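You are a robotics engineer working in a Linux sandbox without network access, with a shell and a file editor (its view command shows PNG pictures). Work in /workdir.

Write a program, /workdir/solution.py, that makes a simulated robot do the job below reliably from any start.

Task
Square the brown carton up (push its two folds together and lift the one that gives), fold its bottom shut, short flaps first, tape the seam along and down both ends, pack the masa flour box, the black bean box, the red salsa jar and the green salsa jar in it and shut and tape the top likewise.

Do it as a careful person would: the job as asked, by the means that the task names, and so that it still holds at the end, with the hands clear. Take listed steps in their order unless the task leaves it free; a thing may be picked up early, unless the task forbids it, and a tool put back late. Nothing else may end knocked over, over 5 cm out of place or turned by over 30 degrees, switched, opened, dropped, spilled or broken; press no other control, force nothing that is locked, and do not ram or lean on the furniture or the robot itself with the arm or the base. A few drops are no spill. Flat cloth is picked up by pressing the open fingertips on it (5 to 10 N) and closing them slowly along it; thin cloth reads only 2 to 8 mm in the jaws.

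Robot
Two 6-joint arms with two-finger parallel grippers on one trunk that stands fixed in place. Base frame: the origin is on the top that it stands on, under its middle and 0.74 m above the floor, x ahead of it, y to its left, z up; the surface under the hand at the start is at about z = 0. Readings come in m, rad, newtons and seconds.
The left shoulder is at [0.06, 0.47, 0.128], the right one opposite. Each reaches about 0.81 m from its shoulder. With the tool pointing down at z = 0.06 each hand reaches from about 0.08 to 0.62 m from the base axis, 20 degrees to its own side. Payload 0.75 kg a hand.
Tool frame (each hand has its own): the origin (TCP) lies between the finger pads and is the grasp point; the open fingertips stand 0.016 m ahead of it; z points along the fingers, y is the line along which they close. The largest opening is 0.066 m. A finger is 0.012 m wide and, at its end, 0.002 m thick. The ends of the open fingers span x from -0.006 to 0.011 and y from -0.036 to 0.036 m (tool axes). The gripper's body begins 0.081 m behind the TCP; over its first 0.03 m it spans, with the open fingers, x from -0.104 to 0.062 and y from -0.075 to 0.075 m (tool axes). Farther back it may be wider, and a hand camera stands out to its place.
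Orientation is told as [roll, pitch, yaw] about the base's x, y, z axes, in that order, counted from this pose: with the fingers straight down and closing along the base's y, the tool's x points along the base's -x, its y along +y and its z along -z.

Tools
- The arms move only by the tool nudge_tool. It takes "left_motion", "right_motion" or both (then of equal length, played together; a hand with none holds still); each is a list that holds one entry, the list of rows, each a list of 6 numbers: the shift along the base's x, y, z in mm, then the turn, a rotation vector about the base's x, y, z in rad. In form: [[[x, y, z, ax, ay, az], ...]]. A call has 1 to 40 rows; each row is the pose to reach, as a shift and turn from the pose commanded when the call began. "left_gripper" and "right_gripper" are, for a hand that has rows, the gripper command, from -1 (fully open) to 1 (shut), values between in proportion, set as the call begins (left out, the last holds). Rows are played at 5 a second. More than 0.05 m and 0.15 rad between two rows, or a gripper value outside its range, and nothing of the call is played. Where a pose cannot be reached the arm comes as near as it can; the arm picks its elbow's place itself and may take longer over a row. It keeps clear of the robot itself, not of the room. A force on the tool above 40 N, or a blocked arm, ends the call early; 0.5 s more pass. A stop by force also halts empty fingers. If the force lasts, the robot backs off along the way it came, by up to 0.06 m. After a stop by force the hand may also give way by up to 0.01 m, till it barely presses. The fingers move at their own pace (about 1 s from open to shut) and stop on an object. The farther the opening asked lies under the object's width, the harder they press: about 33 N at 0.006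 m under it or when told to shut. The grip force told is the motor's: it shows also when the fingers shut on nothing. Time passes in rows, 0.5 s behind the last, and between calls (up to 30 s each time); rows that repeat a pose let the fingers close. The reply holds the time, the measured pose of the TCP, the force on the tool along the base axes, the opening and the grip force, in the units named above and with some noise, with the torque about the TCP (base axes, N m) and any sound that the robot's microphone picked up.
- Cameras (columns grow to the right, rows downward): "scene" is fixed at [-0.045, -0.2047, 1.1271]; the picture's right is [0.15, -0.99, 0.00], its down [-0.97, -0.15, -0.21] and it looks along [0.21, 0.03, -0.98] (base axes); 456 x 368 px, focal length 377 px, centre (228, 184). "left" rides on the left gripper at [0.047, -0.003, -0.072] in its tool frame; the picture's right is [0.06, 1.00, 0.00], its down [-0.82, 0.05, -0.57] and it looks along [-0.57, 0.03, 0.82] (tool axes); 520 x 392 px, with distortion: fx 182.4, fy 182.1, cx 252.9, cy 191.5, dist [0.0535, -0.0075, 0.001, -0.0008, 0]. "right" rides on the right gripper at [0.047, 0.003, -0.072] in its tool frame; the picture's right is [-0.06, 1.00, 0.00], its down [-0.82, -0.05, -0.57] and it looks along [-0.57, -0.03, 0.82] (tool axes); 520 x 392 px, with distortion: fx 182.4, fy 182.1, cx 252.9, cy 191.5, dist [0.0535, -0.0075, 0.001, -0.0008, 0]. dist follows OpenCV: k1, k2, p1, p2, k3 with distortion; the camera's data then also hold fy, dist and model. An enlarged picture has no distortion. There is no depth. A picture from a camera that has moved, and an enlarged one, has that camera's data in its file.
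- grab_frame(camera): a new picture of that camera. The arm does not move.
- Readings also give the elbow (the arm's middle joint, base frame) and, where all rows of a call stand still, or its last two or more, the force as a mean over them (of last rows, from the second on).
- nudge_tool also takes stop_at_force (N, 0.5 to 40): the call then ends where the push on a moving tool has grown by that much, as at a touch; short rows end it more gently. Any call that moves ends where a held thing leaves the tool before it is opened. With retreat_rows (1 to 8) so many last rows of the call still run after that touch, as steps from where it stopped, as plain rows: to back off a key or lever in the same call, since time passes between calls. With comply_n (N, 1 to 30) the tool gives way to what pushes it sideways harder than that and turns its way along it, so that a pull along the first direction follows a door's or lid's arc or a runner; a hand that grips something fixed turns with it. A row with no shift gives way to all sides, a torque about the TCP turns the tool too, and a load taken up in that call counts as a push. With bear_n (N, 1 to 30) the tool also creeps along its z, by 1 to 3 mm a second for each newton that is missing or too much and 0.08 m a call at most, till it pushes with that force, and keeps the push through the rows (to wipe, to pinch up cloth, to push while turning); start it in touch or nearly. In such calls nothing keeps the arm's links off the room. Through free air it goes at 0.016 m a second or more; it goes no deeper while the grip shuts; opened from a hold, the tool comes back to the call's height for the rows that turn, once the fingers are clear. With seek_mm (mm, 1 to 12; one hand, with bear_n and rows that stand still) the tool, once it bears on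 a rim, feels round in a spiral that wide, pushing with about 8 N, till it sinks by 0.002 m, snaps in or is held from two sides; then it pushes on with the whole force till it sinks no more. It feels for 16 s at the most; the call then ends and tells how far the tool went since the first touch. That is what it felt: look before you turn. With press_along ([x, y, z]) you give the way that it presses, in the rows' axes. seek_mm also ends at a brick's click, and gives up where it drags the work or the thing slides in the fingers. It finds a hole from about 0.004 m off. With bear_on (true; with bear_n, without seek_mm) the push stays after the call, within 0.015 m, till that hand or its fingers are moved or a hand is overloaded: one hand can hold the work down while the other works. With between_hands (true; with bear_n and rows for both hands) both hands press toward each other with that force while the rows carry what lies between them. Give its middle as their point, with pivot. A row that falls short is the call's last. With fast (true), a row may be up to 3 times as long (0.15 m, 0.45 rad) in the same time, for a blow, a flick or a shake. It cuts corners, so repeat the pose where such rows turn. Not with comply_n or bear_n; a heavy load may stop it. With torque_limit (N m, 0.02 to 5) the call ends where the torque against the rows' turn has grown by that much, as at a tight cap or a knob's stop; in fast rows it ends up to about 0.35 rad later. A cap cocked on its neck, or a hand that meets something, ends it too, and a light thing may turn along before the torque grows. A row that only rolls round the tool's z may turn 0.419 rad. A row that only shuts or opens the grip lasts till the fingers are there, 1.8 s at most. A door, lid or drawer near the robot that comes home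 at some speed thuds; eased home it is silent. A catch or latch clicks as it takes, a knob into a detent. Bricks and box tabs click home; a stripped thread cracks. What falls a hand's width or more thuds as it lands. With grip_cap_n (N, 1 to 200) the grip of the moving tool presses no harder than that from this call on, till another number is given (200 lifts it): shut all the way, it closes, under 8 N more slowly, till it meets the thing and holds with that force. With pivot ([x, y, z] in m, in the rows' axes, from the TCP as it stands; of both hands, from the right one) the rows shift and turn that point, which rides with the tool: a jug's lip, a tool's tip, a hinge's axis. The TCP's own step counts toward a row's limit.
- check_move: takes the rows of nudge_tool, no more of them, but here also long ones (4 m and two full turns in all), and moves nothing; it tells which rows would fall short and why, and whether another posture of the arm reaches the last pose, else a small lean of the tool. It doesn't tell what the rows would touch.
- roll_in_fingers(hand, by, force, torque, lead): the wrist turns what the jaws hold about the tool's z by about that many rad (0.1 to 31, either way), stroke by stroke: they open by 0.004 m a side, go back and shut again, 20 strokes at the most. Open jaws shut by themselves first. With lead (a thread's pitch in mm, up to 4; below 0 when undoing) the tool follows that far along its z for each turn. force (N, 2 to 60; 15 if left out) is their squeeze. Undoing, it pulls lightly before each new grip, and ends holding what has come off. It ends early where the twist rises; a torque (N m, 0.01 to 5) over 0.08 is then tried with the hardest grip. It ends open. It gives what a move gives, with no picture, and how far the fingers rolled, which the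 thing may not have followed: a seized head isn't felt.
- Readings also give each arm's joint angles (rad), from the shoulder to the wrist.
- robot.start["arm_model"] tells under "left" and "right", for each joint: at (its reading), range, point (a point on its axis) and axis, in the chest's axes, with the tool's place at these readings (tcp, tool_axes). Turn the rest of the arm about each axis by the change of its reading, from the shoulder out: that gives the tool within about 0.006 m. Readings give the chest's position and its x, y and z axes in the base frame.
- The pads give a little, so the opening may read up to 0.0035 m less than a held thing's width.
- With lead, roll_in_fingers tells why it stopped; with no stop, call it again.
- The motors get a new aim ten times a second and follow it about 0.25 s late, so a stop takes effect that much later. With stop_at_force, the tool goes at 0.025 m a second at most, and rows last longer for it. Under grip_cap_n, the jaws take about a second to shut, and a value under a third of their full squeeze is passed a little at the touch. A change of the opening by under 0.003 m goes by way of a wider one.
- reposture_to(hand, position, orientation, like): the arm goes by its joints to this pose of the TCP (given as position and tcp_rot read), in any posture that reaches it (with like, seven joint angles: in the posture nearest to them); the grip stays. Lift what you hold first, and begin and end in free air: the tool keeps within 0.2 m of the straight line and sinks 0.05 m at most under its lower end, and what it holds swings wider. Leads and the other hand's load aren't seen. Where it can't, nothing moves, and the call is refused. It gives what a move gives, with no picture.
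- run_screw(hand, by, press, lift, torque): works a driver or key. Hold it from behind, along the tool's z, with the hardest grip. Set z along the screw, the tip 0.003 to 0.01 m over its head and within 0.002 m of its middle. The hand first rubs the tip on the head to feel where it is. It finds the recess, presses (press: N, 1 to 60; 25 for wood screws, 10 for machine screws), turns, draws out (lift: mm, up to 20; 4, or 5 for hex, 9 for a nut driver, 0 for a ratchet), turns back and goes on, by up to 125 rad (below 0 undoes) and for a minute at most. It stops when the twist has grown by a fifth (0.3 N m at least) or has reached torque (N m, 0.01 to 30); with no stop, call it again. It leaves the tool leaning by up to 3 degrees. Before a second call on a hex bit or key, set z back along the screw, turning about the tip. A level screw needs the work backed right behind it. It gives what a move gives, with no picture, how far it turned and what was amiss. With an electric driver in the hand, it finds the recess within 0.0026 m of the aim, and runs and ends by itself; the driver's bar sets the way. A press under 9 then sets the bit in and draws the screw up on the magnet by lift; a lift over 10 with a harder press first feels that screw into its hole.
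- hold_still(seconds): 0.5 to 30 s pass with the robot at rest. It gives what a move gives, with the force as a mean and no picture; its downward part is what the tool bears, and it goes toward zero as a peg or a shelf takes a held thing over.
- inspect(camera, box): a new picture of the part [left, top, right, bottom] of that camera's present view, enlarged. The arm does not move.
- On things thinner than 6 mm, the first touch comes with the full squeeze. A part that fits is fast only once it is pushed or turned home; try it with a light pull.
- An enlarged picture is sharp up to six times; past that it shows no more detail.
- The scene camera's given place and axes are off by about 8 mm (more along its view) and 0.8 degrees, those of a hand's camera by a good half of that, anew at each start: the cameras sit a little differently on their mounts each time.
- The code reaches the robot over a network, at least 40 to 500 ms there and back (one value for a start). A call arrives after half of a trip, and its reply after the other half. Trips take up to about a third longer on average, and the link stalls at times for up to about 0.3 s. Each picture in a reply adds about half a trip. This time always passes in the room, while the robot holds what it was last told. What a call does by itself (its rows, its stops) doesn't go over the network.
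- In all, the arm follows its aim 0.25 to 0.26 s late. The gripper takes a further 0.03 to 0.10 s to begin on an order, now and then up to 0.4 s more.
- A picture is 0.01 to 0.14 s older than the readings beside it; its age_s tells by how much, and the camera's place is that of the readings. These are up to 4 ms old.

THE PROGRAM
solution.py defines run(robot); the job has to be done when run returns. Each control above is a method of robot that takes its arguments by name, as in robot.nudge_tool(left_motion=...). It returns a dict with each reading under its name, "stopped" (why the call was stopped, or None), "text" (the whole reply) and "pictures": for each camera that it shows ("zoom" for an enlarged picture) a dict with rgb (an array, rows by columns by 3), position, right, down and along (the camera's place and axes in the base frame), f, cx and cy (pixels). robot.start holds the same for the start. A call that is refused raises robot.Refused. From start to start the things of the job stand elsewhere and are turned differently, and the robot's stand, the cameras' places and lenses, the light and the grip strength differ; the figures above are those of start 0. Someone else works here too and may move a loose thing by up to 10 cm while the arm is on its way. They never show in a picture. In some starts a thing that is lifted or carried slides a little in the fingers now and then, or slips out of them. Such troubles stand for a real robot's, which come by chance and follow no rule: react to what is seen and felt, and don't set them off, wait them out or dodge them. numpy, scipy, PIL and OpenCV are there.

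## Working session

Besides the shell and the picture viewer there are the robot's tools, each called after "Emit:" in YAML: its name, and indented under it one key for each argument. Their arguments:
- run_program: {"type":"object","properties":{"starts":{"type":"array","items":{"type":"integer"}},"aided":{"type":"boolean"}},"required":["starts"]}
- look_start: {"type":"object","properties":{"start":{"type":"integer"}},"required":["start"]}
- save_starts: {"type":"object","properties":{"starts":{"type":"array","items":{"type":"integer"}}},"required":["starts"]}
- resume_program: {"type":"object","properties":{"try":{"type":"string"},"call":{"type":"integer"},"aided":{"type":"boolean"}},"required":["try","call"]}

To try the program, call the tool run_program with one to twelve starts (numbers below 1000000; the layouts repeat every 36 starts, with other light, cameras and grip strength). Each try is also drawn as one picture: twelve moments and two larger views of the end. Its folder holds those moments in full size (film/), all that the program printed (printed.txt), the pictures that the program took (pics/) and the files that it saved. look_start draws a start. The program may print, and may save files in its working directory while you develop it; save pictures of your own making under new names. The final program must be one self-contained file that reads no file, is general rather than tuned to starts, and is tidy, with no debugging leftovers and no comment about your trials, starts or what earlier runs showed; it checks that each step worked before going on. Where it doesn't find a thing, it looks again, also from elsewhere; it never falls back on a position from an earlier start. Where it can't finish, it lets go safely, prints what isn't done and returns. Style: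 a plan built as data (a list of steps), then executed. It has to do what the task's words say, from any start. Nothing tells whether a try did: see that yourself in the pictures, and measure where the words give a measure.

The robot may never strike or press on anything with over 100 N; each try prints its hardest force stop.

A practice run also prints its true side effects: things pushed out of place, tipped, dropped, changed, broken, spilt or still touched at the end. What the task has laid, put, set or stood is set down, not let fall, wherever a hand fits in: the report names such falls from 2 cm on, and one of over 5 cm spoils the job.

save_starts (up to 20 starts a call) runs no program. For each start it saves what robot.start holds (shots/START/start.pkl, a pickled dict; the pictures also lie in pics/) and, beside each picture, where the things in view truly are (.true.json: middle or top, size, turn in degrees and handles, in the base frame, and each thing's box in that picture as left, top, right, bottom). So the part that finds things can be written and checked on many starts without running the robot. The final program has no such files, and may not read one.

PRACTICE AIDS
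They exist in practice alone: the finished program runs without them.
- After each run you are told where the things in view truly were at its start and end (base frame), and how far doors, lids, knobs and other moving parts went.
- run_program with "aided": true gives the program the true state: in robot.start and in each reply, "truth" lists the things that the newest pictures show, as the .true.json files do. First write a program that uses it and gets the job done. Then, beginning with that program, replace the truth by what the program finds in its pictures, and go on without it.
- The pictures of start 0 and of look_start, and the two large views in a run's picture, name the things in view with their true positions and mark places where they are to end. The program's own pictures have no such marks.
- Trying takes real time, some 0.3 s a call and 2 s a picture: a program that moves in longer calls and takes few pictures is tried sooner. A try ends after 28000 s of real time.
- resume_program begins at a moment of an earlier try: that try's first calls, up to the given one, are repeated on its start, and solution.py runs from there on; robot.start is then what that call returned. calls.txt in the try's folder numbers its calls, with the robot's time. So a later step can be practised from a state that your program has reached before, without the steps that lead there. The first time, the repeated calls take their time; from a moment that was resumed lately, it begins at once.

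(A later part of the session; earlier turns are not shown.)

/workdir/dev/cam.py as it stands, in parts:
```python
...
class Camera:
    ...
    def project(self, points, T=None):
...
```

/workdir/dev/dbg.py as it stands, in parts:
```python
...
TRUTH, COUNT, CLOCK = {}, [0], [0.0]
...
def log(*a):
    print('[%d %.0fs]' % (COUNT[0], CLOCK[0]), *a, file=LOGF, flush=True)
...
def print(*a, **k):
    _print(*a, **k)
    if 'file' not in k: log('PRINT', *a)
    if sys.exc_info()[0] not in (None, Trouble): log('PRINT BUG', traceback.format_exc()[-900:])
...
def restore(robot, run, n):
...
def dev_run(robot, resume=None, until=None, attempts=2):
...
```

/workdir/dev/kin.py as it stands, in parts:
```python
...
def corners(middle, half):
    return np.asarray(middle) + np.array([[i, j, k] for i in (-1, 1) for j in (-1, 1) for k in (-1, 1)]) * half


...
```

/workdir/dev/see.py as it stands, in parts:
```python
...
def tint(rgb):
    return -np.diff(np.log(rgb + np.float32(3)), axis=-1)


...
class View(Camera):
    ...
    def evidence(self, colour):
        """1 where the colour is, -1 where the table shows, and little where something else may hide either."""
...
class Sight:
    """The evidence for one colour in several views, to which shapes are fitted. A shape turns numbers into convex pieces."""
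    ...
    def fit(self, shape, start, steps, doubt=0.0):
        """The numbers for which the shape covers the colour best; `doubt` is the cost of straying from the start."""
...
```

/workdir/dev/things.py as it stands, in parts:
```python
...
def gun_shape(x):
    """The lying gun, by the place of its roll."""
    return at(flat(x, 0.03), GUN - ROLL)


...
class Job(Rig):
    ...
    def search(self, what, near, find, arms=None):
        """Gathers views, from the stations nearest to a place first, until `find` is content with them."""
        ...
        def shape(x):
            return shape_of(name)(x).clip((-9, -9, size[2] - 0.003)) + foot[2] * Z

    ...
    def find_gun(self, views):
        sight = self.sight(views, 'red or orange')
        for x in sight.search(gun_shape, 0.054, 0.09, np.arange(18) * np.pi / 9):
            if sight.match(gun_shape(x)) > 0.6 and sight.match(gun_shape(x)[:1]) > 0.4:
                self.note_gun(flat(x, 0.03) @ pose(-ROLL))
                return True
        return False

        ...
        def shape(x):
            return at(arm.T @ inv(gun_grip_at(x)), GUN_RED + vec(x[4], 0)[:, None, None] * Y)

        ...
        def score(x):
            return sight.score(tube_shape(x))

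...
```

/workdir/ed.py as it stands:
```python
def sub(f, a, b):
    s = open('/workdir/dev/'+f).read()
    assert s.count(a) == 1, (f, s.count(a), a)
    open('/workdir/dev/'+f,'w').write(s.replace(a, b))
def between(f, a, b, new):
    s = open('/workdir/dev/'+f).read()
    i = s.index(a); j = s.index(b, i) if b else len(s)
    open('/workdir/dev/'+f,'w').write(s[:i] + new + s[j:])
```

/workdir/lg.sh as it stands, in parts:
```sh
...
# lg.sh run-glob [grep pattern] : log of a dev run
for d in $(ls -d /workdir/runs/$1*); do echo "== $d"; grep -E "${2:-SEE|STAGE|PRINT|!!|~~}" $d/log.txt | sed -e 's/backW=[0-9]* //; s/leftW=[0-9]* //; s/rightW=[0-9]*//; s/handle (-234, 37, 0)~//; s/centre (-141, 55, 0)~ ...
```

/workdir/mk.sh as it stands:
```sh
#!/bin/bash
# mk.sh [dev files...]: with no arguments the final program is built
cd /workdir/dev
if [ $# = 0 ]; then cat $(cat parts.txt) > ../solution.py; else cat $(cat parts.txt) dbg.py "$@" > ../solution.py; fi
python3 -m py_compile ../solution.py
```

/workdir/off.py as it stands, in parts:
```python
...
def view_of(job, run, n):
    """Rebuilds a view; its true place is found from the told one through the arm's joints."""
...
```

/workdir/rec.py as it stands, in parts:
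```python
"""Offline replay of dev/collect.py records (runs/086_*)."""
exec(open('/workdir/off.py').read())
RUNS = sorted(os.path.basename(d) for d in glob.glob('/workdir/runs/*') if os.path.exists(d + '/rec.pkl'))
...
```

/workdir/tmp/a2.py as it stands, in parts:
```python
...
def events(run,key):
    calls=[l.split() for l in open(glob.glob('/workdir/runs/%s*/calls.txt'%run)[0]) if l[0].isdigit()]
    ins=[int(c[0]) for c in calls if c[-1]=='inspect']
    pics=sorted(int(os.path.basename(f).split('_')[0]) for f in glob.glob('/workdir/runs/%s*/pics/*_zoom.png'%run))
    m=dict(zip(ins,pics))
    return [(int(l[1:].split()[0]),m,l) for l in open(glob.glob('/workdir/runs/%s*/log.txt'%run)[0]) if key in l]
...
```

View /workdir/tmp/m.png

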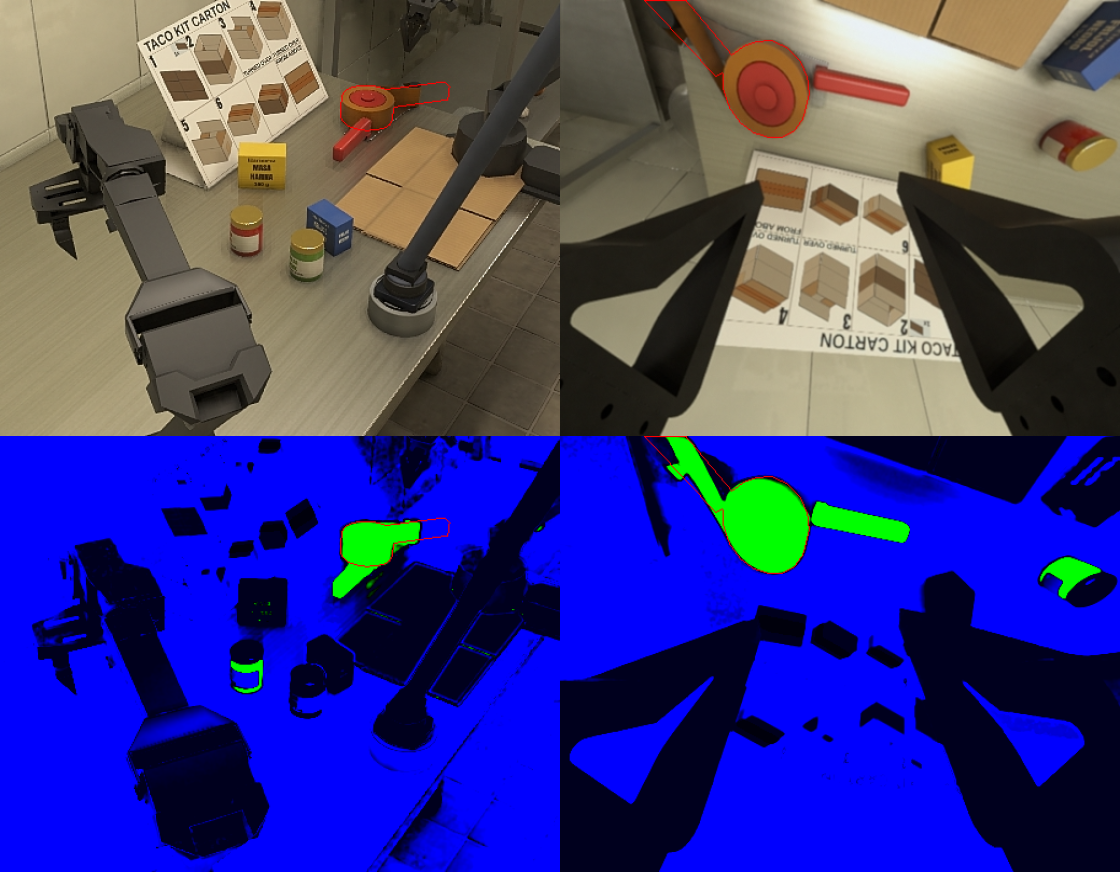

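```bash
cd /workdir; cat > tmp/p.py <<'E'
import sys; sys.path.insert(0,'/workdir')
from ed import *
sub('things.py', """        sight = self.sight(views, 'red or orange')
        for x in sight.search(gun_shape, 0.054, 0.09, np.arange(18) * np.pi / 9):
""", """        \"\"\"Finds the roll, and then the way that the red handle points from it.\"\"\"
        sight, reds = self.sight(views, 'red or orange'), Sight(views, 'red')
        for x in sight.search(lambda x: gun_shape(x)[1:], 0.054, 0.09, [0]):
            x[2] = max(np.arange(-36, 36) * np.pi / 36, key=lambda turn: reds.score(gun_shape((*x[:2], turn))[:1]))
            x = sight.fit(gun_shape, x, (0.005, 0.005, 0.05))
""")
E
python3 tmp/p.py; cat > tmp/a.py <<'E'
exec(open('/workdir/off.py').read())
import re
seen=set()
for d in sorted(glob.glob('/workdir/runs/0[89]*'))[::-1]:
    run=os.path.basename(d); st=run.split('start')[1]
    if st in seen or not os.path.exists(d+'/log.txt'): continue
    L=open(d+'/log.txt').read(); m=re.search(r'\[(\d+) \d+s\] STAGE 1 ',L); g=re.search(r'SEE find_gun True .*?cpu \S+ (\[.*?\]) err at grip (\[.*?\]) (\S+)',L)
    if not m or not g: continue
    seen.add(st); n=int(m.group(1))
    k=sum(1 for l in open(d+'/calls.txt').read().splitlines()[:n] if 'inspect' in l)
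    ns=[int(os.path.basename(f)[:3]) for f in sorted(glob.glob(d+'/pics/???_zoom.png'))][k:k+2]
    job,_=restore(None,run+'/../'+run,n) if 0 else restore(None,run[:-1]+'[%s]'%run[-1]+'/.',n) if 0 else (None,0)
    _g=glob.glob; glob.glob=lambda p:_g(p.replace(run+'*',run))
    job,_=restore(None,run,n); views=[view_of(job,run,i) for i in ns]; glob.glob=_g
    TRUTH.clear(); print(run,g.group(1),g.group(3),end=' '); job.find_gun(views)
E
python3 tmp/a.py 2>&1 | sed 's/SEE find_gun//; s/\[[0-9]* 0s\]//' | cut -c1-150; echo; grep -H -E "left the tool|not between the fingers" runs/*/log.txt | grep -v PRINT | cut -c1-150; grep -H -E "not between the fingers" runs/0[6-9]*/log.txt | cut -c1-150
```

```text
094_start27 [0.443, -0.443, 0.875] 136.1   True [0.92, 0.73] cpu 0.2 [0.274, -0.591, -1.501]
089_start6 [0.238, -0.651, -1.431] -1.0   True [0.97, 0.88] cpu 0.2 [0.237, -0.651, -1.436]
089_start53 [0.227, -0.537, -1.491] 0.6   True [0.96, 0.77] cpu 0.2 [0.226, -0.537, -1.492]
089_start42 [0.236, -0.652, -1.439] -1.4   True [0.96, 0.87] cpu 0.2 [0.237, -0.652, -1.434]
089_start40 [0.268, -0.59, -1.474] 1.6   True [0.93, 0.86] cpu 0.2 [0.268, -0.588, -1.474]
089_start17 [0.221, -0.535, -1.496] 0.3   True [0.97, 0.84] cpu 0.2 [0.223, -0.536, -1.496]
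089_start16 [0.286, -0.559, -1.445] 1.2   True [0.89, 0.79] cpu 0.1 [0.287, -0.559, -1.441]
089_start15 [0.256, -0.542, -1.407] 1.4   True [0.94, 0.8] cpu 0.2 [0.256, -0.542, -1.406]
089_start12 [0.255, -0.53, -1.43] 1.1   True [0.96, 0.81] cpu 0.2 [0.254, -0.53, -1.432]
085_start14 [0.274, -0.558, -1.487] 0.8   raised [] cpu 0.0 (KeyError)
Traceback (most recent call last):
  File "/workdir/tmp/a.py", line 15, in <module>
    TRUTH.clear(); print(run,g.group(1),g.group(3),end=' '); job.find_gun(views)
                                                             ~~~~~~~~~~~~^^^^^^^
  File "/workdir/tmp/off_src", line 2152, in wrapped
    out = inner(job, *a, **k)
  File "/workdir/tmp/off_src", line 1092, in find_gun
    for x in sight.search(lambda x: gun_shape(x)[1:], 0.054, 0.09, [0]):
             ~~~~~~~~~~~~^^^^^^^^^^^^^^^^^^^^^^^^^^^^^^^^^^^^^^^^^^^^^^
  File "/workdir/tmp/off_src", line 318, in search
    total = cv2.GaussianBlur(total.astype(np.float32), (0, 0), size / 0.02)
                             ^^^^^^^^^^^^
AttributeError: 'int' object has no attribute 'astype'

runs/072_start12/log.txt:[67 115s]     clear_table/carry/travel L [0.443, 0.547, 0.092] err [10.5, 1.7, 17.3] F [-4.1, -1.4, 0.5] gap 0.0 !! ['stopped
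runs/072_start12/log.txt:[236 435s]     dev_run/take_gun/move R [0.278, -0.385, 0.125] err [4.5, 73.0, -60.9] F [6.1, -0.5, 0.5] gap 0.3 !! ['stopped 
runs/082_start10/log.txt:[117 192s]     clear_table/carry/travel L [0.349, 0.155, 0.119] err [-89.9, -292.5, 43.7] F [-6.5, 5.0, -3.1] gap 0.0 !! ['st
runs/082_start8/log.txt:[93 152s]     clear_table/carry/travel R [0.348, -0.034, 0.148] err [128.0, -54.3, 82.7] F [6.9, 9.5, 1.7] gap 0.0 !! ['stoppe
runs/082_start8/log.txt:[480 906s]     dev_run/pack/move L [0.423, 0.352, 0.167] err [0.8, 0.4, 4.0] F [-1.5, 0.5, -0.3] gap 0.0 !! ['stopped in row 5
runs/082_start8/log.txt:[537 990s]     dev_run/pack/move L [0.433, 0.548, 0.172] err [1.6, 0.8, 2.4] F [-1.5, 0.1, -0.5] gap 0.1 !! ['stopped in row 5
runs/085_start11/log.txt:[439 901s]     dev_run/pack/move L [0.424, 0.354, 0.167] err [1.4, 1.0, 4.0] F [-0.7, 1.1, -0.7] gap 0.0 !! ['stopped in row 
runs/089_start16/log.txt:[501 932s]     dev_run/pack/move L [0.44, 0.45, 0.173] err [0.2, -0.5, 2.5] F [-1.9, -0.5, 0.3] gap 0.0 !! ['stopped in row 5
runs/089_start16/log.txt:[548 993s]     dev_run/pack/travel L [0.404, 0.638, 0.174] err [181.3, 514.4, -73.5] F [-1.4, -0.9, 0.9] gap 0.1 !! ['stopped
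runs/089_start17/log.txt:[274 484s]     dev_run/raise_gun/move R [0.265, -0.385, 0.113] err [12.3, 81.0, -72.4] F [1.5, -1.6, 2.9] gap 0.0 !! ['stoppe
runs/079_start6/log.txt:[122 237s] PRINT Could not clear the table: the black bean box is not between the fingers.
runs/082_start3/log.txt:[479 910s] PRINT Could not pack the green salsa jar: the green salsa jar is not between the fingers.
runs/085_start53/log.txt:[77 141s] PRINT Could not clear the table: the red salsa jar is not between the fingers.
```

```bash
cd /workdir; python3 - <<'E'
import glob,os
d='runs/093_start23'
L=open(d+'/calls.txt').read().splitlines()
ins=[l.split()[:2] for l in L if 'inspect' in l]
fs=sorted(glob.glob(d+'/pics/*_zoom.png'),key=lambda f:int(os.path.basename(f).split('_')[0]))
print(len(ins),len(fs))
print(' '.join('%s:%s@%d'%(a[0],os.path.basename(f).split('_')[0],float(a[1])) for a,f in list(zip(ins,fs))[18:]))
E
./mont.py 093_start23 '/film/*.png' 4 400
```

```text
171 171
47:058@83 49:061@85 52:065@91 55:069@97 64:080@111 66:083@117 77:096@134 79:099@140 90:111@156 93:115@161 103:126@173 106:130@181 115:140@193 116:141@194 119:144@200 120:145@200 125:151@211 127:154@215 128:155@215 135:163@232 136:164@232 137:165@232 140:168@238 141:169@238 148:178@254 149:179@254 150:180@254 185:218@306 186:219@306 187:220@307 190:223@311 191:224@311 192:225@311 223:259@354 224:260@354 225:261@355 228:264@358 229:265@358 230:266@358 261:299@402 262:300@402 263:301@402 266:304@406 267:305@406 268:306@406 300:341@459 301:342@460 302:343@460 316:358@502 317:359@502 318:360@502 321:363@505 322:364@506 323:365@506 330:373@526 331:374@527 332:375@527 344:389@567 345:390@567 346:391@567 366:412@623 367:413@623 368:414@623 372:419@631 373:420@631 375:422@638 381:428@644 384:431@651 386:433@654 400:448@672 418:467@702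 426:475@717 428:477@724 433:482@733 434:483@734 436:486@737 441:491@748 444:494@754 445:495@754 446:496@755 458:509@791 459:510@792 460:511@792 472:524@830 473:525@830 474:526@831 478:530@843 484:536@849 487:539@856 489:541@860 496:549@869 504:557@884 506:559@891 511:564@900 512:565@900 514:567@903 519:573@914 522:576@921 523:577@921 524:578@921 542:597@968 543:598@968 544:599@969 561:617@1013 562:618@1014 563:619@1014 566:622@1022 579:635@1043 582:638@1050 595:652@1071 598:655@1076 613:670@1097 616:673@1103 632:690@1125 635:693@1129 637:695@1131 640:698@1134 643:701@1138 646:704@1143 649:707@1148 652:710@1153 655:713@1158 658:716@1161 668:726@1174 671:729@1178 673:731@1180 676:734@1184 679:738@1187 682:741@1192 685:744@1197 688:747@1203 691:750@1207 694:753@1211 704:763@1224 707:766@1228 709:768@1230 712:771@1233 715:774@1237 718:777@1242 721:780@1248 724:784@1253 727:787@1257 730:790@1261 740:800@1274 743:803@1278 745:805@1280 748:808@1283 751:811@1287 754:814@1292 757:817@1297 760:820@1303 763:823@1307 766:826@1311
/workdir/runs/093_start23 12
```

View /workdir/tmp/m.png

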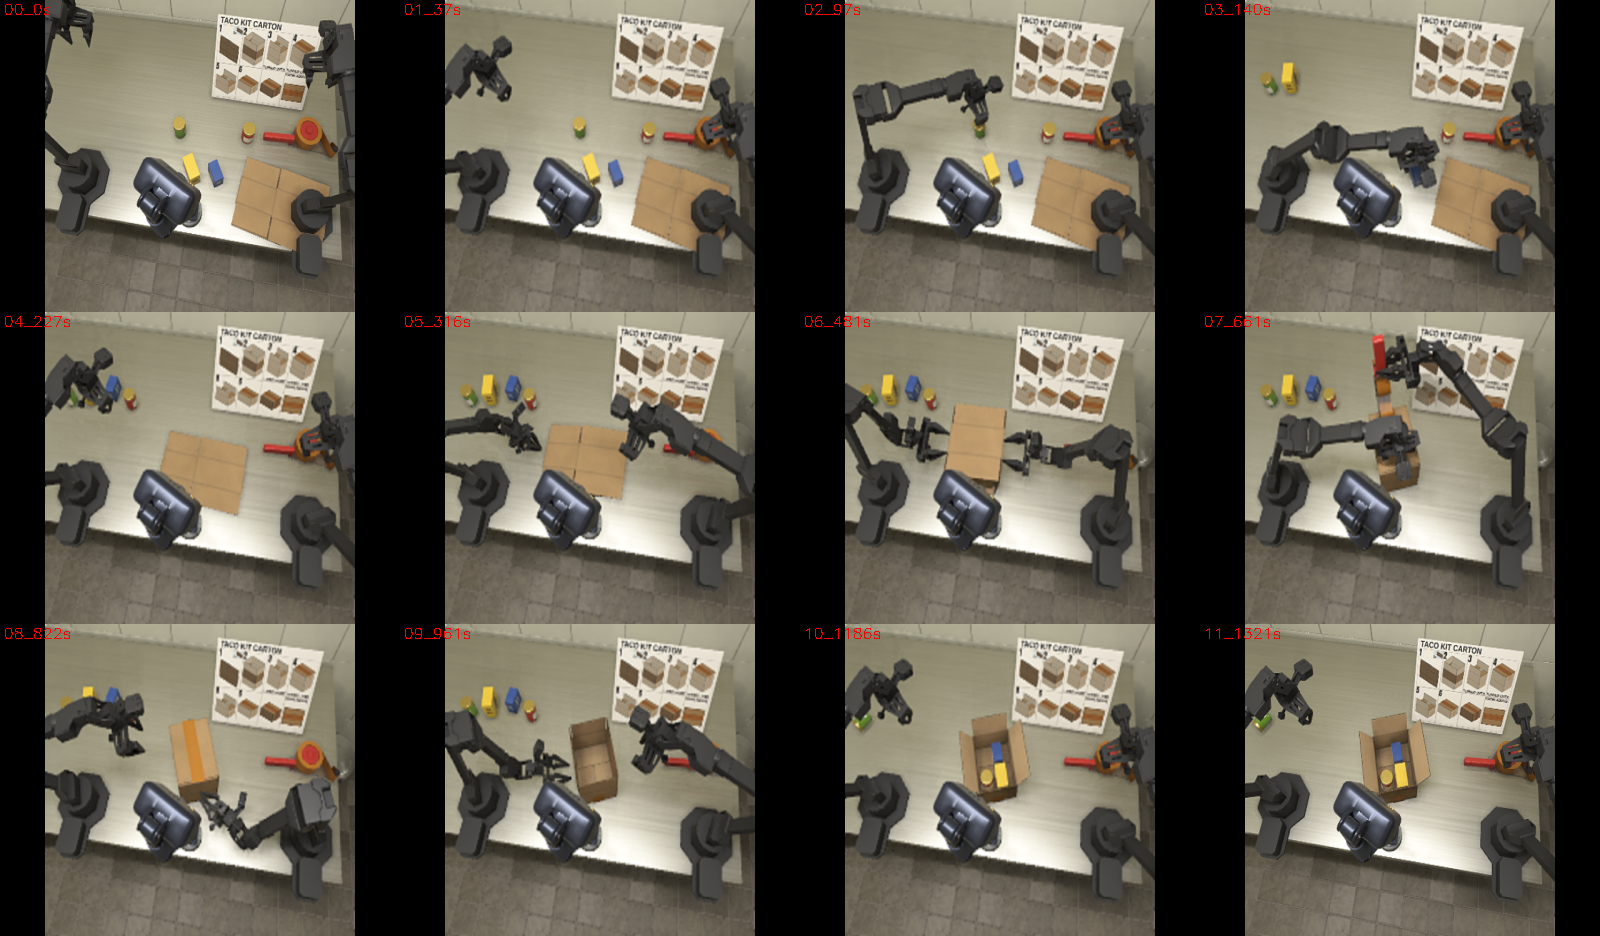

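```bash
cd /workdir; cat > dev/x1.py <<'E'


def run(robot):
    job = dev_run(robot, until=4, attempts=2)
E
./mk.sh x1.py; sed -n '150,186p;192,224p' runs/093_start23/calls.txt | awk '{printf "%s:%s%s ", $1,$2,substr($4,1,1)}'; echo;  sed -n '612,633p' runs/093_start23/calls.txt | awk '{printf "%s:%s%s ", $1,$2,substr($4,1,1)}'
```

```text
150:254.8i 151:259.2n 152:260.4n 153:261.3n 154:262.1n 155:263.0n 156:263.9n 157:264.7n 158:265.6n 159:266.6n 160:267.7n 161:271.0n 162:272.4n 163:273.3n 164:274.2n 165:275.0n 166:275.9n 167:276.7n 168:277.9n 169:279.6n 170:280.4n 171:281.4n 172:282.3n 173:283.7n 174:286.4n 175:287.4n 176:290.4n 177:291.2r 178:292.7n 179:293.6r 180:295.0n 181:297.7n 182:300.9n 183:303.0n 184:306.3n 185:306.4i 186:306.7i 192:311.5i 193:315.9n 194:317.1n 195:318.0n 196:318.8n 197:319.7n 198:320.5n 199:321.4n 200:322.5n 201:323.5n 202:326.8n 203:328.1n 204:328.9n 205:329.9n 206:330.8n 207:331.6n 208:332.5n 209:333.5n 210:335.2n 211:336.1n 212:337.0n 213:337.9n 214:339.2n 215:340.1r 216:341.6n 217:342.5r 218:343.9n 219:346.6n 220:349.5n 221:351.5n 222:354.4n 223:354.5i 224:354.8i 
612:1097.6n 613:1097.8i 614:1099.2n 615:1103.5n 616:1103.7i 617:1104.8n 618:1105.7n 619:1107.0n 620:1108.6n 621:1110.3n 622:1111.3n 623:1112.2r 624:1113.6n 625:1114.5r 626:1115.9n 627:1117.4n 628:1118.7n 629:1121.5n 630:1123.8n 631:1125.1n 632:1125.2i 633:1126.7n 
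```

Emit:
run_program:
  starts: [23,21]
  aided: true

```text
start 23: the program ran to its end; ended at 392 s after 233 calls; force stops 0; side effects: none; picture: runs/095_start23/film.png
truly, at the start (base frame, m): masa flour box middle [0.137, 0.013, 0.038], turned 31.0 degrees; brown carton inside top [0.045, -0.287, 0.079], turned -101.0 degrees; black bean box middle [0.139, -0.089, 0.033], turned -150.0 degrees; red salsa jar middle [0.307, -0.211, 0.036], turned -4.0 degrees; green salsa jar middle [0.287, 0.089, 0.036], turned 101.0 degrees; red tape gun middle [0.332, -0.431, 0.029], turned -88.0 degrees; carton leaflet middle [0.546, -0.244, 0.133], turned -90.0 degrees; brown carton back top flap middle [0.148, -0.459, 0.011], turned to 0.0 degrees (shut 90.0, open 0.0); brown carton front top flap middle [0.176, -0.311, 0.002], turned to 0.0 degrees (shut 90.0, open 0.0); brown carton left top flap middle [0.178, -0.281, 0.008], turned to 0.0 degrees (shut 90.0, open 0.0); brown carton back wall middle [0.06, -0.442, 0.011], turned to 178.0 degrees (shut 90.0, open 0.0); brown carton left wall middle [0.094, -0.265, 0.008], turned to 2.0 degrees (shut 90.0, open 0.0)
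truly, at the end (base frame, m): brown carton middle [0.155, 0.03, 0.127], turned -100.0 degrees; masa flour box middle [0.436, 0.541, 0.038], turned -169.0 degrees; brown carton inside top [0.231, 0.016, 0.171], turned -100.0 degrees; black bean box middle [0.442, 0.444, 0.033], turned -3.0 degrees; green salsa jar middle [0.402, 0.635, 0.036], turned -169.0 degrees; brown carton right bottom flap middle [0.212, -0.09, 0.211], turned to -0.0 degrees (shut 90.0, open 0.0); brown carton left bottom flap middle [0.25, 0.12, 0.211], turned to 0.0 degrees (shut 90.0, open 0.0); brown carton front bottom flap middle [0.156, 0.03, 0.215], turned to 0.1 degrees (shut 90.0, open 0.0); brown carton right wall middle [0.212, -0.09, 0.127], turned to 89.1 degrees (shut 90.0, open 0.0); brown carton left wall middle [0.25, 0.12, 0.127], turned to 89.1 degrees (shut 90.0, open 0.0); brown carton back bottom flap middle [0.306, 0.0, 0.215], turned to 0.0 degrees (shut 90.0, open 0.0); brown carton back wall middle [0.306, 0.0, 0.127], turned to 90.9 degrees (shut 90.0, open 0.0); brown carton right top flap middle [0.212, -0.09, 0.042], turned to 0.0 degrees (shut 90.0, open 0.0); brown carton left top flap middle [0.25, 0.12, 0.042], turned to 0.0 degrees (shut 90.0, open 0.0); brown carton front top flap middle [0.156, 0.03, 0.038], turned to 0.8 degrees (shut 90.0, open 0.0); brown carton back top flap middle [0.306, 0.0, 0.038], turned to -0.0 degrees (shut 90.0, open 0.0)
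truly, parts that move: brown carton back top flap turns from 90 (shut) to 0 (open) degrees: 0 at the start, 0 to 0 on the way, -0 at the end; brown carton front top flap turns from 90 (shut) to 0 (open) degrees: 0 at the start, 0 to 0.8 on the way, 0.8 at the end; brown carton left top flap turns from 90 (shut) to 0 (open) degrees: 0 at the start, 0 to 0 on the way, 0 at the end; brown carton back wall turns from 90 (shut) to 0 (open) degrees: 178 at the start, 45 to 178 on the way, 90.9 at the end; brown carton left wall turns from 90 (shut) to 0 (open) degrees: 2 at the start, 2 to 135 on the way, 89.1 at the end; brown carton back bottom flap turns from 90 (shut) to 0 (open) degrees: 0 at the start, 0 to 0 on the way, 0 at the end; brown carton front bottom flap turns from 90 (shut) to 0 (open) degrees: 0 at the start, 0 to 0.1 on the way, 0.1 at the end; brown carton left bottom flap turns from 90 (shut) to 0 (open) degrees: 0 at the start, 0 to 0 on the way, 0 at the end
ok 233 391.6

start 21: the program ran to its end; ended at 307 s after 189 calls; force stops 0; side effects: none; picture: runs/095_start21/film.png
truly, at the start (base frame, m): masa flour box middle [0.316, 0.109, 0.038], turned -92.0 degrees; brown carton inside top [0.118, -0.285, 0.079], turned -106.0 degrees; black bean box middle [0.336, -0.066, 0.033], turned 146.0 degrees; red salsa jar middle [0.103, -0.06, 0.036], turned 43.0 degrees; green salsa jar middle [0.143, 0.075, 0.036], turned 115.0 degrees; red tape gun middle [0.321, -0.395, 0.029], turned -92.0 degrees; brown carton back top flap middle [0.205, -0.465, 0.011], turned to 0.0 degrees (shut 90.0, open 0.0); brown carton front top flap middle [0.246, -0.321, 0.002], turned to 0.0 degrees (shut 90.0, open 0.0); brown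 carton left top flap middle [0.251, -0.291, 0.008], turned to 0.0 degrees (shut 90.0, open 0.0); brown carton back wall middle [0.119, -0.441, 0.011], turned to 178.0 degrees (shut 90.0, open 0.0); carton leaflet middle [0.579, -0.314, 0.133], turned -105.0 degrees; brown carton left wall middle [0.169, -0.268, 0.008], turned to 2.0 degrees (shut 90.0, open 0.0); brown carton back bottom flap middle [0.034, -0.417, 0.011], turned to 0.0 degrees (shut 90.0, open 0.0); brown carton front bottom flap middle [0.075, -0.272, 0.002], turned to 0.0 degrees (shut 90.0, open 0.0); brown carton left bottom flap middle [0.087, -0.245, 0.008], turned to 0.0 degrees (shut 90.0, open 0.0)
truly, at the end (base frame, m): brown carton middle [0.156, 0.029, 0.127], turned -100.0 degrees; masa flour box middle [0.403, 0.64, 0.038], turned 26.0 degrees; brown carton inside top [0.232, 0.016, 0.171], turned -100.0 degrees; black bean box middle [0.428, 0.352, 0.033], turned 162.0 degrees; red salsa jar middle [0.447, 0.447, 0.036], turned 126.0 degrees; green salsa jar middle [0.44, 0.545, 0.036], turned -161.0 degrees; brown carton right bottom flap middle [0.214, -0.091, 0.211], turned to 0.1 degrees (shut 90.0, open 0.0); brown carton left bottom flap middle [0.25, 0.119, 0.211], turned to 0.0 degrees (shut 90.0, open 0.0); brown carton front bottom flap middle [0.156, 0.029, 0.215], turned to 0.1 degrees (shut 90.0, open 0.0); brown carton right wall middle [0.214, -0.092, 0.127], turned to 88.4 degrees (shut 90.0, open 0.0); brown carton left wall middle [0.25, 0.119, 0.127], turned to 88.4 degrees (shut 90.0, open 0.0); brown carton back bottom flap middle [0.307, -0.001, 0.215], turned to 0.0 degrees (shut 90.0, open 0.0); brown carton back wall middle [0.307, -0.001, 0.127], turned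 to 91.6 degrees (shut 90.0, open 0.0); brown carton right top flap middle [0.214, -0.091, 0.042], turned to 0.1 degrees (shut 90.0, open 0.0); brown carton left top flap middle [0.25, 0.119, 0.042], turned to 0.0 degrees (shut 90.0, open 0.0); brown carton front top flap middle [0.157, 0.029, 0.038], turned to 0.4 degrees (shut 90.0, open 0.0)
truly, parts that move: brown carton back top flap turns from 90 (shut) to 0 (open) degrees: 0 at the start, 0 to 0 on the way, 0 at the end; brown carton front top flap turns from 90 (shut) to 0 (open) degrees: 0 at the start, 0 to 0.4 on the way, 0.4 at the end; brown carton left top flap turns from 90 (shut) to 0 (open) degrees: 0 at the start, 0 to 0 on the way, 0 at the end; brown carton back wall turns from 90 (shut) to 0 (open) degrees: 178 at the start, 45 to 178 on the way, 91.6 at the end; brown carton left wall turns from 90 (shut) to 0 (open) degrees: 2 at the start, 2 to 135 on the way, 88.4 at the end; brown carton back bottom flap turns from 90 (shut) to 0 (open) degrees: 0 at the start, 0 to 0 on the way, 0 at the end; brown carton front bottom flap turns from 90 (shut) to 0 (open) degrees: 0 at the start, 0 to 0.1 on the way, 0.1 at the end; brown carton left bottom flap turns from 90 (shut) to 0 (open) degrees: 0 at the start, 0 to 0 on the way, 0 at the end
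ok 189 306.5
```

```bash
cd /workdir; grep -E "push_folds|gives|feel_table|find_tube|find_blank|PRINT" runs/095_start23/log.txt | sed 's/dev_run\///; s/square_up\///; s/push_folds\///; s/     / /; s/ gap [0-9.]*//g; s/, / /g' | sed -n 4,62p | cut -c1-170; grep -E "PRINT|SEE see_good|find_goods" runs/095_start21/log.txt | cut -c1-150
```

```text
[135 227s] SEE find_blank True [0.97] cpu 0.6 [0.197 -0.025 -0.067] TRUE [0.197 -0.026 -0.09]
[148 249s] SEE find_blank True [0.97] cpu 0.5 [0.217 0.063 -0.006] TRUE [0.216 0.061 -0.03]
[149 254s] travel L [0.22 0.264 0.056] err [-1.5 -0.9 -1.2] F [-0.4 -2.1 4.6]
[150 255s] feel_table/move L [0.22 0.266 0.026] err [-1.5 1.1 -0.1] F [0.3 -2.2 4.2]
[151 256s] feel_table/move L [0.221 0.266 0.024] err [-0.7 1.0 -0.7] F [0.3 -1.1 3.1]
[152 257s] feel_table/move L [0.221 0.266 0.022] err [-0.5 0.9 -0.2] F [0.3 -0.7 3.6]
[153 258s] feel_table/move L [0.221 0.266 0.02] err [-0.6 1.2 0.1] F [1.4 -1.0 4.9]
[154 258s] feel_table/move L [0.222 0.266 0.018] err [-0.1 0.8 -0.6] F [-0.2 -0.6 4.3]
[155 259s] feel_table/move L [0.222 0.265 0.017] err [0.0 0.7 1.1] F [-2.2 4.5 11.4]
[156 260s] feel_table/move L [0.222 0.265 0.025] err [0.6 0.5 0.0] F [-0.8 -1.0 -5.4]
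[157 261s] move L [0.223 0.26 0.02] err [0.7 0.6 0.3] F [-3.9 3.2 3.6]
[158 265s] gives/travel R [0.22 -0.147 0.061] err [0.6 0.4 0.6] F [1.0 0.5 4.1]
[159 266s] gives/feel_table/move R [0.22 -0.149 0.031] err [1.2 -1.6 0.9] F [0.7 1.8 3.5]
[160 267s] gives/feel_table/move R [0.22 -0.149 0.028] err [1.2 -1.2 -0.1] F [0.6 1.3 3.3]
[161 268s] gives/feel_table/move R [0.22 -0.148 0.027] err [1.2 -0.9 0.6] F [0.9 1.5 3.2]
[162 269s] gives/feel_table/move R [0.221 -0.148 0.025] err [1.5 -0.6 0.6] F [1.1 1.0 3.8]
[163 269s] gives/feel_table/move R [0.221 -0.148 0.022] err [1.8 -0.1 0.5] F [1.6 -1.9 5.3]
[164 270s] gives/feel_table/move R [0.221 -0.147 0.022] err [1.8 -0.0 2.5] F [-0.7 -2.7 11.2]
[165 271s] gives/feel_table/move R [0.221 -0.148 0.031] err [1.8 -0.7 0.5] F [-0.6 -0.4 -5.4]
[166 273s] gives/move R [0.22 -0.125 0.031] err [0.4 0.4 -0.6] F [-2.2 -5.7 0.8]
[167 274s] gives/settle L [0.218 0.26 0.018] err [-3.8 0.6 -1.6] F [-0.1 0.4 1.8] R [0.219 -0.125 0.033] err [-0.8 0.6 1.3] F [0.2 -0.3 -5.0]
[168 275s] gives/settle L [0.223 0.26 0.021] err [1.7 0.2 1.6] F [0.7 2.0 -6.2] R [0.22 -0.124 0.034] err [0.7 1.5 2.1] F [3.6 4.6 -1.6]
[169 276s] gives/settle L [0.222 0.259 0.02] err [0.6 -1.0 0.5] F [-1.9 0.7 2.4] R [0.218 -0.127 0.03] err [-1.6 -1.9 -1.6] F [1.2 -1.1 2.2]
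[170 277s] gives/move_both L [0.224 0.25 0.017] err [1.8 4.0 -2.1] F [-4.4 15.0 10.2] R [0.22 -0.117 0.028] err [0.4 -6.8 -4.0] F [-4.8 -12.2 2.3]
[171 280s] gives/move R [0.228 -0.109 0.089] err [8.9 -19.7 -10.8] F [-1.4 -21.5 -3.0]
[172 283s] gives/move R [0.22 -0.148 0.079] err [0.6 -2.6 -2.0] F [0.2 -0.8 -4.7]
[173 285s] move L [0.222 0.265 0.076] err [-0.0 0.2 -0.5] F [-0.3 -2.1 -4.9]
[178 292s] SEE find_tube True [0.98] cpu 1.2 [ 0.22   0.134 -0.019  0.023] backW=178 leftW=2
[183 296s] SEE find_blank True [0.97] cpu 0.5 [0.218 0.059 -0.001] TRUE [0.216 0.057 -0.02]
[184 301s] travel L [0.219 0.262 0.056] err [-2.1 0.8 -1.4] F [0.1 -1.1 3.5]
[185 302s] feel_table/move L [0.22 0.262 0.025] err [-1.4 1.6 -1.2] F [0.7 -2.7 3.2]
[186 303s] feel_table/move L [0.221 0.262 0.023] err [-0.9 1.1 -1.1] F [-0.3 -2.0 3.6]
[187 304s] feel_table/move L [0.221 0.262 0.021] err [-0.5 1.0 -1.2] F [1.0 -0.7 3.6]
[188 305s] feel_table/move L [0.222 0.262 0.019] err [0.5 1.5 -1.0] F [0.9 0.4 3.7]
[189 306s] feel_table/move L [0.221 0.262 0.017] err [-0.2 1.6 -0.7] F [-0.1 0.0 4.3]
[190 306s] feel_table/move L [0.221 0.262 0.017] err [-0.2 1.7 1.0] F [-3.2 7.0 15.9]
[191 307s] feel_table/move L [0.222 0.262 0.017] err [0.2 1.5 2.8] F [-5.5 12.2 24.0]
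[192 308s] feel_table/move L [0.223 0.262 0.025] err [1.3 1.0 -0.3] F [-0.8 -0.3 -5.3]
[193 310s] move L [0.223 0.256 0.02] err [1.9 0.6 0.3] F [-2.7 3.8 0.7]
[194 313s] gives/travel R [0.222 -0.151 0.059] err [0.4 0.1 -1.8] F [0.2 1.9 3.6]
[195 314s] gives/feel_table/move R [0.222 -0.153 0.027] err [1.0 -1.1 -2.5] F [1.1 0.3 1.8]
[196 315s] gives/feel_table/move R [0.223 -0.153 0.026] err [1.3 -1.4 -1.8] F [0.9 -0.1 3.6]
[197 316s] gives/feel_table/move R [0.223 -0.153 0.024] err [1.3 -1.3 -1.5] F [1.7 1.5 3.6]
[198 317s] gives/feel_table/move R [0.222 -0.153 0.023] err [1.1 -1.2 -1.3] F [-0.4 -1.2 5.8]
[199 318s] gives/feel_table/move R [0.223 -0.152 0.023] err [1.3 -0.6 0.7] F [-0.8 -3.8 10.0]
[200 319s] gives/feel_table/move R [0.223 -0.152 0.023] err [1.4 -0.3 2.8] F [-2.5 -6.5 15.0]
[201 320s] gives/feel_table/move R [0.223 -0.152 0.03] err [2.0 -0.4 -0.6] F [-0.5 0.1 -5.7]
[202 322s] gives/move R [0.222 -0.13 0.033] err [1.1 -0.6 -0.9] F [-3.0 -5.6 0.5]
[203 322s] gives/settle L [0.217 0.257 0.017] err [-4.1 1.5 -1.9] F [1.1 -0.7 0.4] R [0.222 -0.129 0.034] err [0.4 0.7 0.5] F [0.0 -1.6 -5.8]
[204 323s] gives/settle L [0.22 0.256 0.019] err [-1.9 0.3 -0.7] F [-2.0 3.3 0.4] R [0.222 -0.129 0.034] err [0.7 0.2 0.2] F [4.8 5.8 -2.1]
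[205 324s] gives/settle L [0.223 0.256 0.019] err [1.3 -0.0 -0.1] F [-1.9 3.0 0.7] R [0.221 -0.13 0.033] err [-0.2 -1.0 -0.1] F [2.7 6.7 -2.8]
[206 326s] gives/move_both L [0.224 0.246 0.02] err [2.8 3.9 0.5] F [-6.2 18.0 11.1] R [0.222 -0.121 0.03] err [0.6 -6.4 -3.4] F [-5.1 -15.1 4.5]
[207 328s] gives/move R [0.225 -0.105 0.096] err [4.2 -10.9 -4.2] F [-1.6 -13.7 -2.6]
[208 329s] gives/move R [0.227 -0.099 0.106] err [5.9 -12.3 -4.6] F [-1.6 -16.1 -2.7]
[209 335s] move R [0.231 0.034 0.175] err [9.5 -0.3 32.0] F [-4.8 -22.1 17.7]
[210 336s] move L [0.223 0.302 0.09] err [1.2 -0.1 1.1] F [-0.7 -0.8 -3.8]
[211 339s] travel L [0.254 0.351 0.269] err [0.3 -0.3 -0.6] F [-3.3 2.6 -4.6]
[212 342s] move R [0.224 0.091 0.134] err [2.1 4.5 25.7] F [-3.4 -12.2 15.3]
[213 346s] move R [0.22 -0.09 0.171] err [-1.6 1.7 -0.0] F [1.5 7.5 2.3]
[53 84s] SEE find_goods True [0.94, 0.94, 0.98, 0.97, 0.93, 0.94] cpu 0.5 masa  [0.31, 0.109, 1.557] err [-5.8, 0.1] 1.2; black [0.331, -0.066, 2.481]
[55 88s] SEE see_good True [0.96] cpu 0.1 masa  [0.311, 0.11, 1.554] err [-5.3, 0.7] 1.0
[64 101s] SEE see_good True [0.96] cpu 0.1 masa  [0.398, 0.64, -2.685] err [-5.3, -0.4] 0.2
[66 106s] SEE see_good True [0.99] cpu 0.1 green [0.138, 0.078, 0.237] err [-5.2, 2.9] 0.0
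[76 121s] SEE see_good True [0.99] cpu 0.1 green [0.434, 0.544, 1.638] err [-6.4, -0.7] 0.0
[78 126s] SEE see_good True [0.99] cpu 0.1 red s [0.098, -0.057, 0.087] err [-4.7, 2.5] 0.0
[89 141s] SEE see_good True [0.99] cpu 0.1 red s [0.441, 0.447, 1.533] err [-6.5, -0.1] 0.0
[91 145s] SEE see_good True [0.9] cpu 0.1 black [0.332, -0.065, 2.546] err [-4.3, 0.7] -0.1
[100 157s] SEE see_good True [0.92] cpu 0.1 black [0.423, 0.352, 2.843] err [-4.6, 0.1] 0.9
```

```bash
cd /workdir; python3 - <<'E'
import glob,re
def E(l,s):
    m=re.search(s+r' \[.*?\] err \[(.*?)\] F \[(.*?)\]',l)
    return ([float(x) for x in m.group(1).split(',')],[float(x) for x in m.group(2).split(',')]) if m else None
for f in sorted(glob.glob('runs/089*/log.txt')+glob.glob('runs/095*/log.txt')):
    L=open(f).read().splitlines()
    for i,l in enumerate(L):
        if 'gives/move_both' in l:
            j=i-1
            while 'settle' in L[j]: j-=1
            k=j
            while 'gives' in L[k]: k-=1
            lz=[E(x,'L')[0][2] for x in [L[k]]+L[j+1:i] if E(x,'L')]; rz=[E(x,'R')[0][2] for x in L[j:i] if E(x,'R')]
            print(f[5:16],'L',lz,E(l,'L'),'R',rz,E(l,'R')[0],'->',E(L[i+1],'R')[0][1])
E
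```

```text
089_start12 L [0.2, 0.0, -0.8, 0.1] ([0.9, 2.6, 0.1], [-4.0, 7.5, 4.6]) R [-0.1] [-0.5, -1.4, -1.6] -> -4.3
089_start15 L [0.2, -2.2, -0.7, -1.2] ([1.3, 3.8, 0.3], [-5.3, 14.3, 8.2]) R [0.9, -0.2] [0.3, -3.5, -1.0] -> -6.8
089_start16 L [-0.3, 0.3, -0.6, 1.4] ([2.3, 3.2, 0.3], [-5.6, 13.5, 11.2]) R [-0.5, 0.8, -1.0, -0.3] [1.2, -3.6, -0.9] -> -6.7
089_start17 L [-0.2, -1.2, -1.1, -0.2] ([1.5, 3.5, 0.7], [-5.6, 11.7, 6.3]) R [0.5, -1.4, 0.2, 0.5] [-1.0, -3.5, -2.0] -> -5.5
089_start40 L [-0.2, -0.2, 0.0] ([0.7, 3.3, -0.7], [-4.7, 10.0, 5.0]) R [-0.5, -1.4, 1.4, 0.0] [-0.9, -4.3, -1.7] -> -10.1
089_start42 L [0.3, -0.2, 0.5, -0.2] ([-0.8, 4.2, -0.9], [-5.9, 11.2, 5.3]) R [-0.8, 2.3, -2.5, -0.4] [3.2, -4.5, -0.3] -> -12.1
089_start53 L [0.0, -0.6, -0.1] ([0.5, 3.6, -1.0], [-3.9, 12.4, 4.2]) R [0.6, 0.1, 0.7, -0.9] [1.5, -3.1, -0.8] -> -11.3
089_start6/ L [1.2, -0.4, -0.8, 0.6] ([0.4, 3.5, -1.9], [-5.4, 12.6, 7.0]) R [-0.3, -0.4, 1.0, -1.1] [-0.4, -4.8, -4.3] -> -17.8
089_start6/ L [0.9, -0.9, -0.6, 0.9] ([-0.5, 3.3, 0.6], [-6.4, 13.3, 9.5]) R [-0.2, -0.2, 0.0, -1.9] [-0.4, -4.9, -3.0] -> -8.6
095_start21 L [-0.2, 0.4, 0.7, -0.3] ([2.0, 3.2, -0.0], [-4.7, 9.1, 5.1]) R [0.8, 0.3, -0.4] [-0.5, -3.1, -1.8] -> -6.7
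095_start23 L [0.3, -1.6, 1.6, 0.5] ([1.8, 4.0, -2.1], [-4.4, 15.0, 10.2]) R [-0.6, 1.3, 2.1, -1.6] [0.4, -6.8, -4.0] -> -19.7
095_start23 L [0.3, -1.9, -0.7, -0.1] ([2.8, 3.9, 0.5], [-6.2, 18.0, 11.1]) R [-0.9, 0.5, 0.2, -0.1] [0.6, -6.4, -3.4] -> -10.9
```

```bash
cd /workdir; ls runs/095_start23/*.pkl; cat > tmp/a.py <<'E'
exec(open('/workdir/off.py').read())
job,_=restore(None,'095_start23',233)
views=[view_of(job,'093_start23',n) for n in (690,693,695)]
views+=[view_of(job,'093_start23',n) for n in (58,61)]
ims=[]
for v,p in zip(views,[(0.347,0.655,0.027)]*3+[(0.307,-0.211,0.036)]*2):
    px=v.project(corners(p,0.05)); a=px.min(0).astype(int).clip(0); b=px.max(0).astype(int)
    print(v.name,a,b)
    if (a>=np.array(v.rgb.shape[1::-1])).any() or (b<=0).any(): continue
    col=[v.rgb[...,::-1]]+[np.dstack([m.clip(-1,0)*-255,m.clip(0)*255,m*0]).astype(np.uint8) for m in (v.evidence('gold'),)]
    col+=[np.dstack([(v.tint[...,1]*300).clip(0,255),(-v.tint[...,0]*500).clip(0,255),(v.tint[...,0]*500).clip(0,255)]).astype(np.uint8)]
    ims.append(np.vstack([cv2.resize(c[a[1]:b[1],a[0]:b[0]],(240,220)) for c in col]))
cv2.imwrite('/workdir/tmp/m.png',np.hstack(ims))
E
python3 tmp/a.py
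```

```text
runs/095_start23/ck0.pkl
runs/095_start23/ck113.pkl
runs/095_start23/ck233.pkl
runs/095_start23/ck40.pkl
runs/095_start23/ck53.pkl
left [79465     0] [ 125314 -148475]
scene [ 0 90] [ 57 141]
left [331   0] [491  98]
scene [264 108] [319 173]
right [0 0] [170  98]
```

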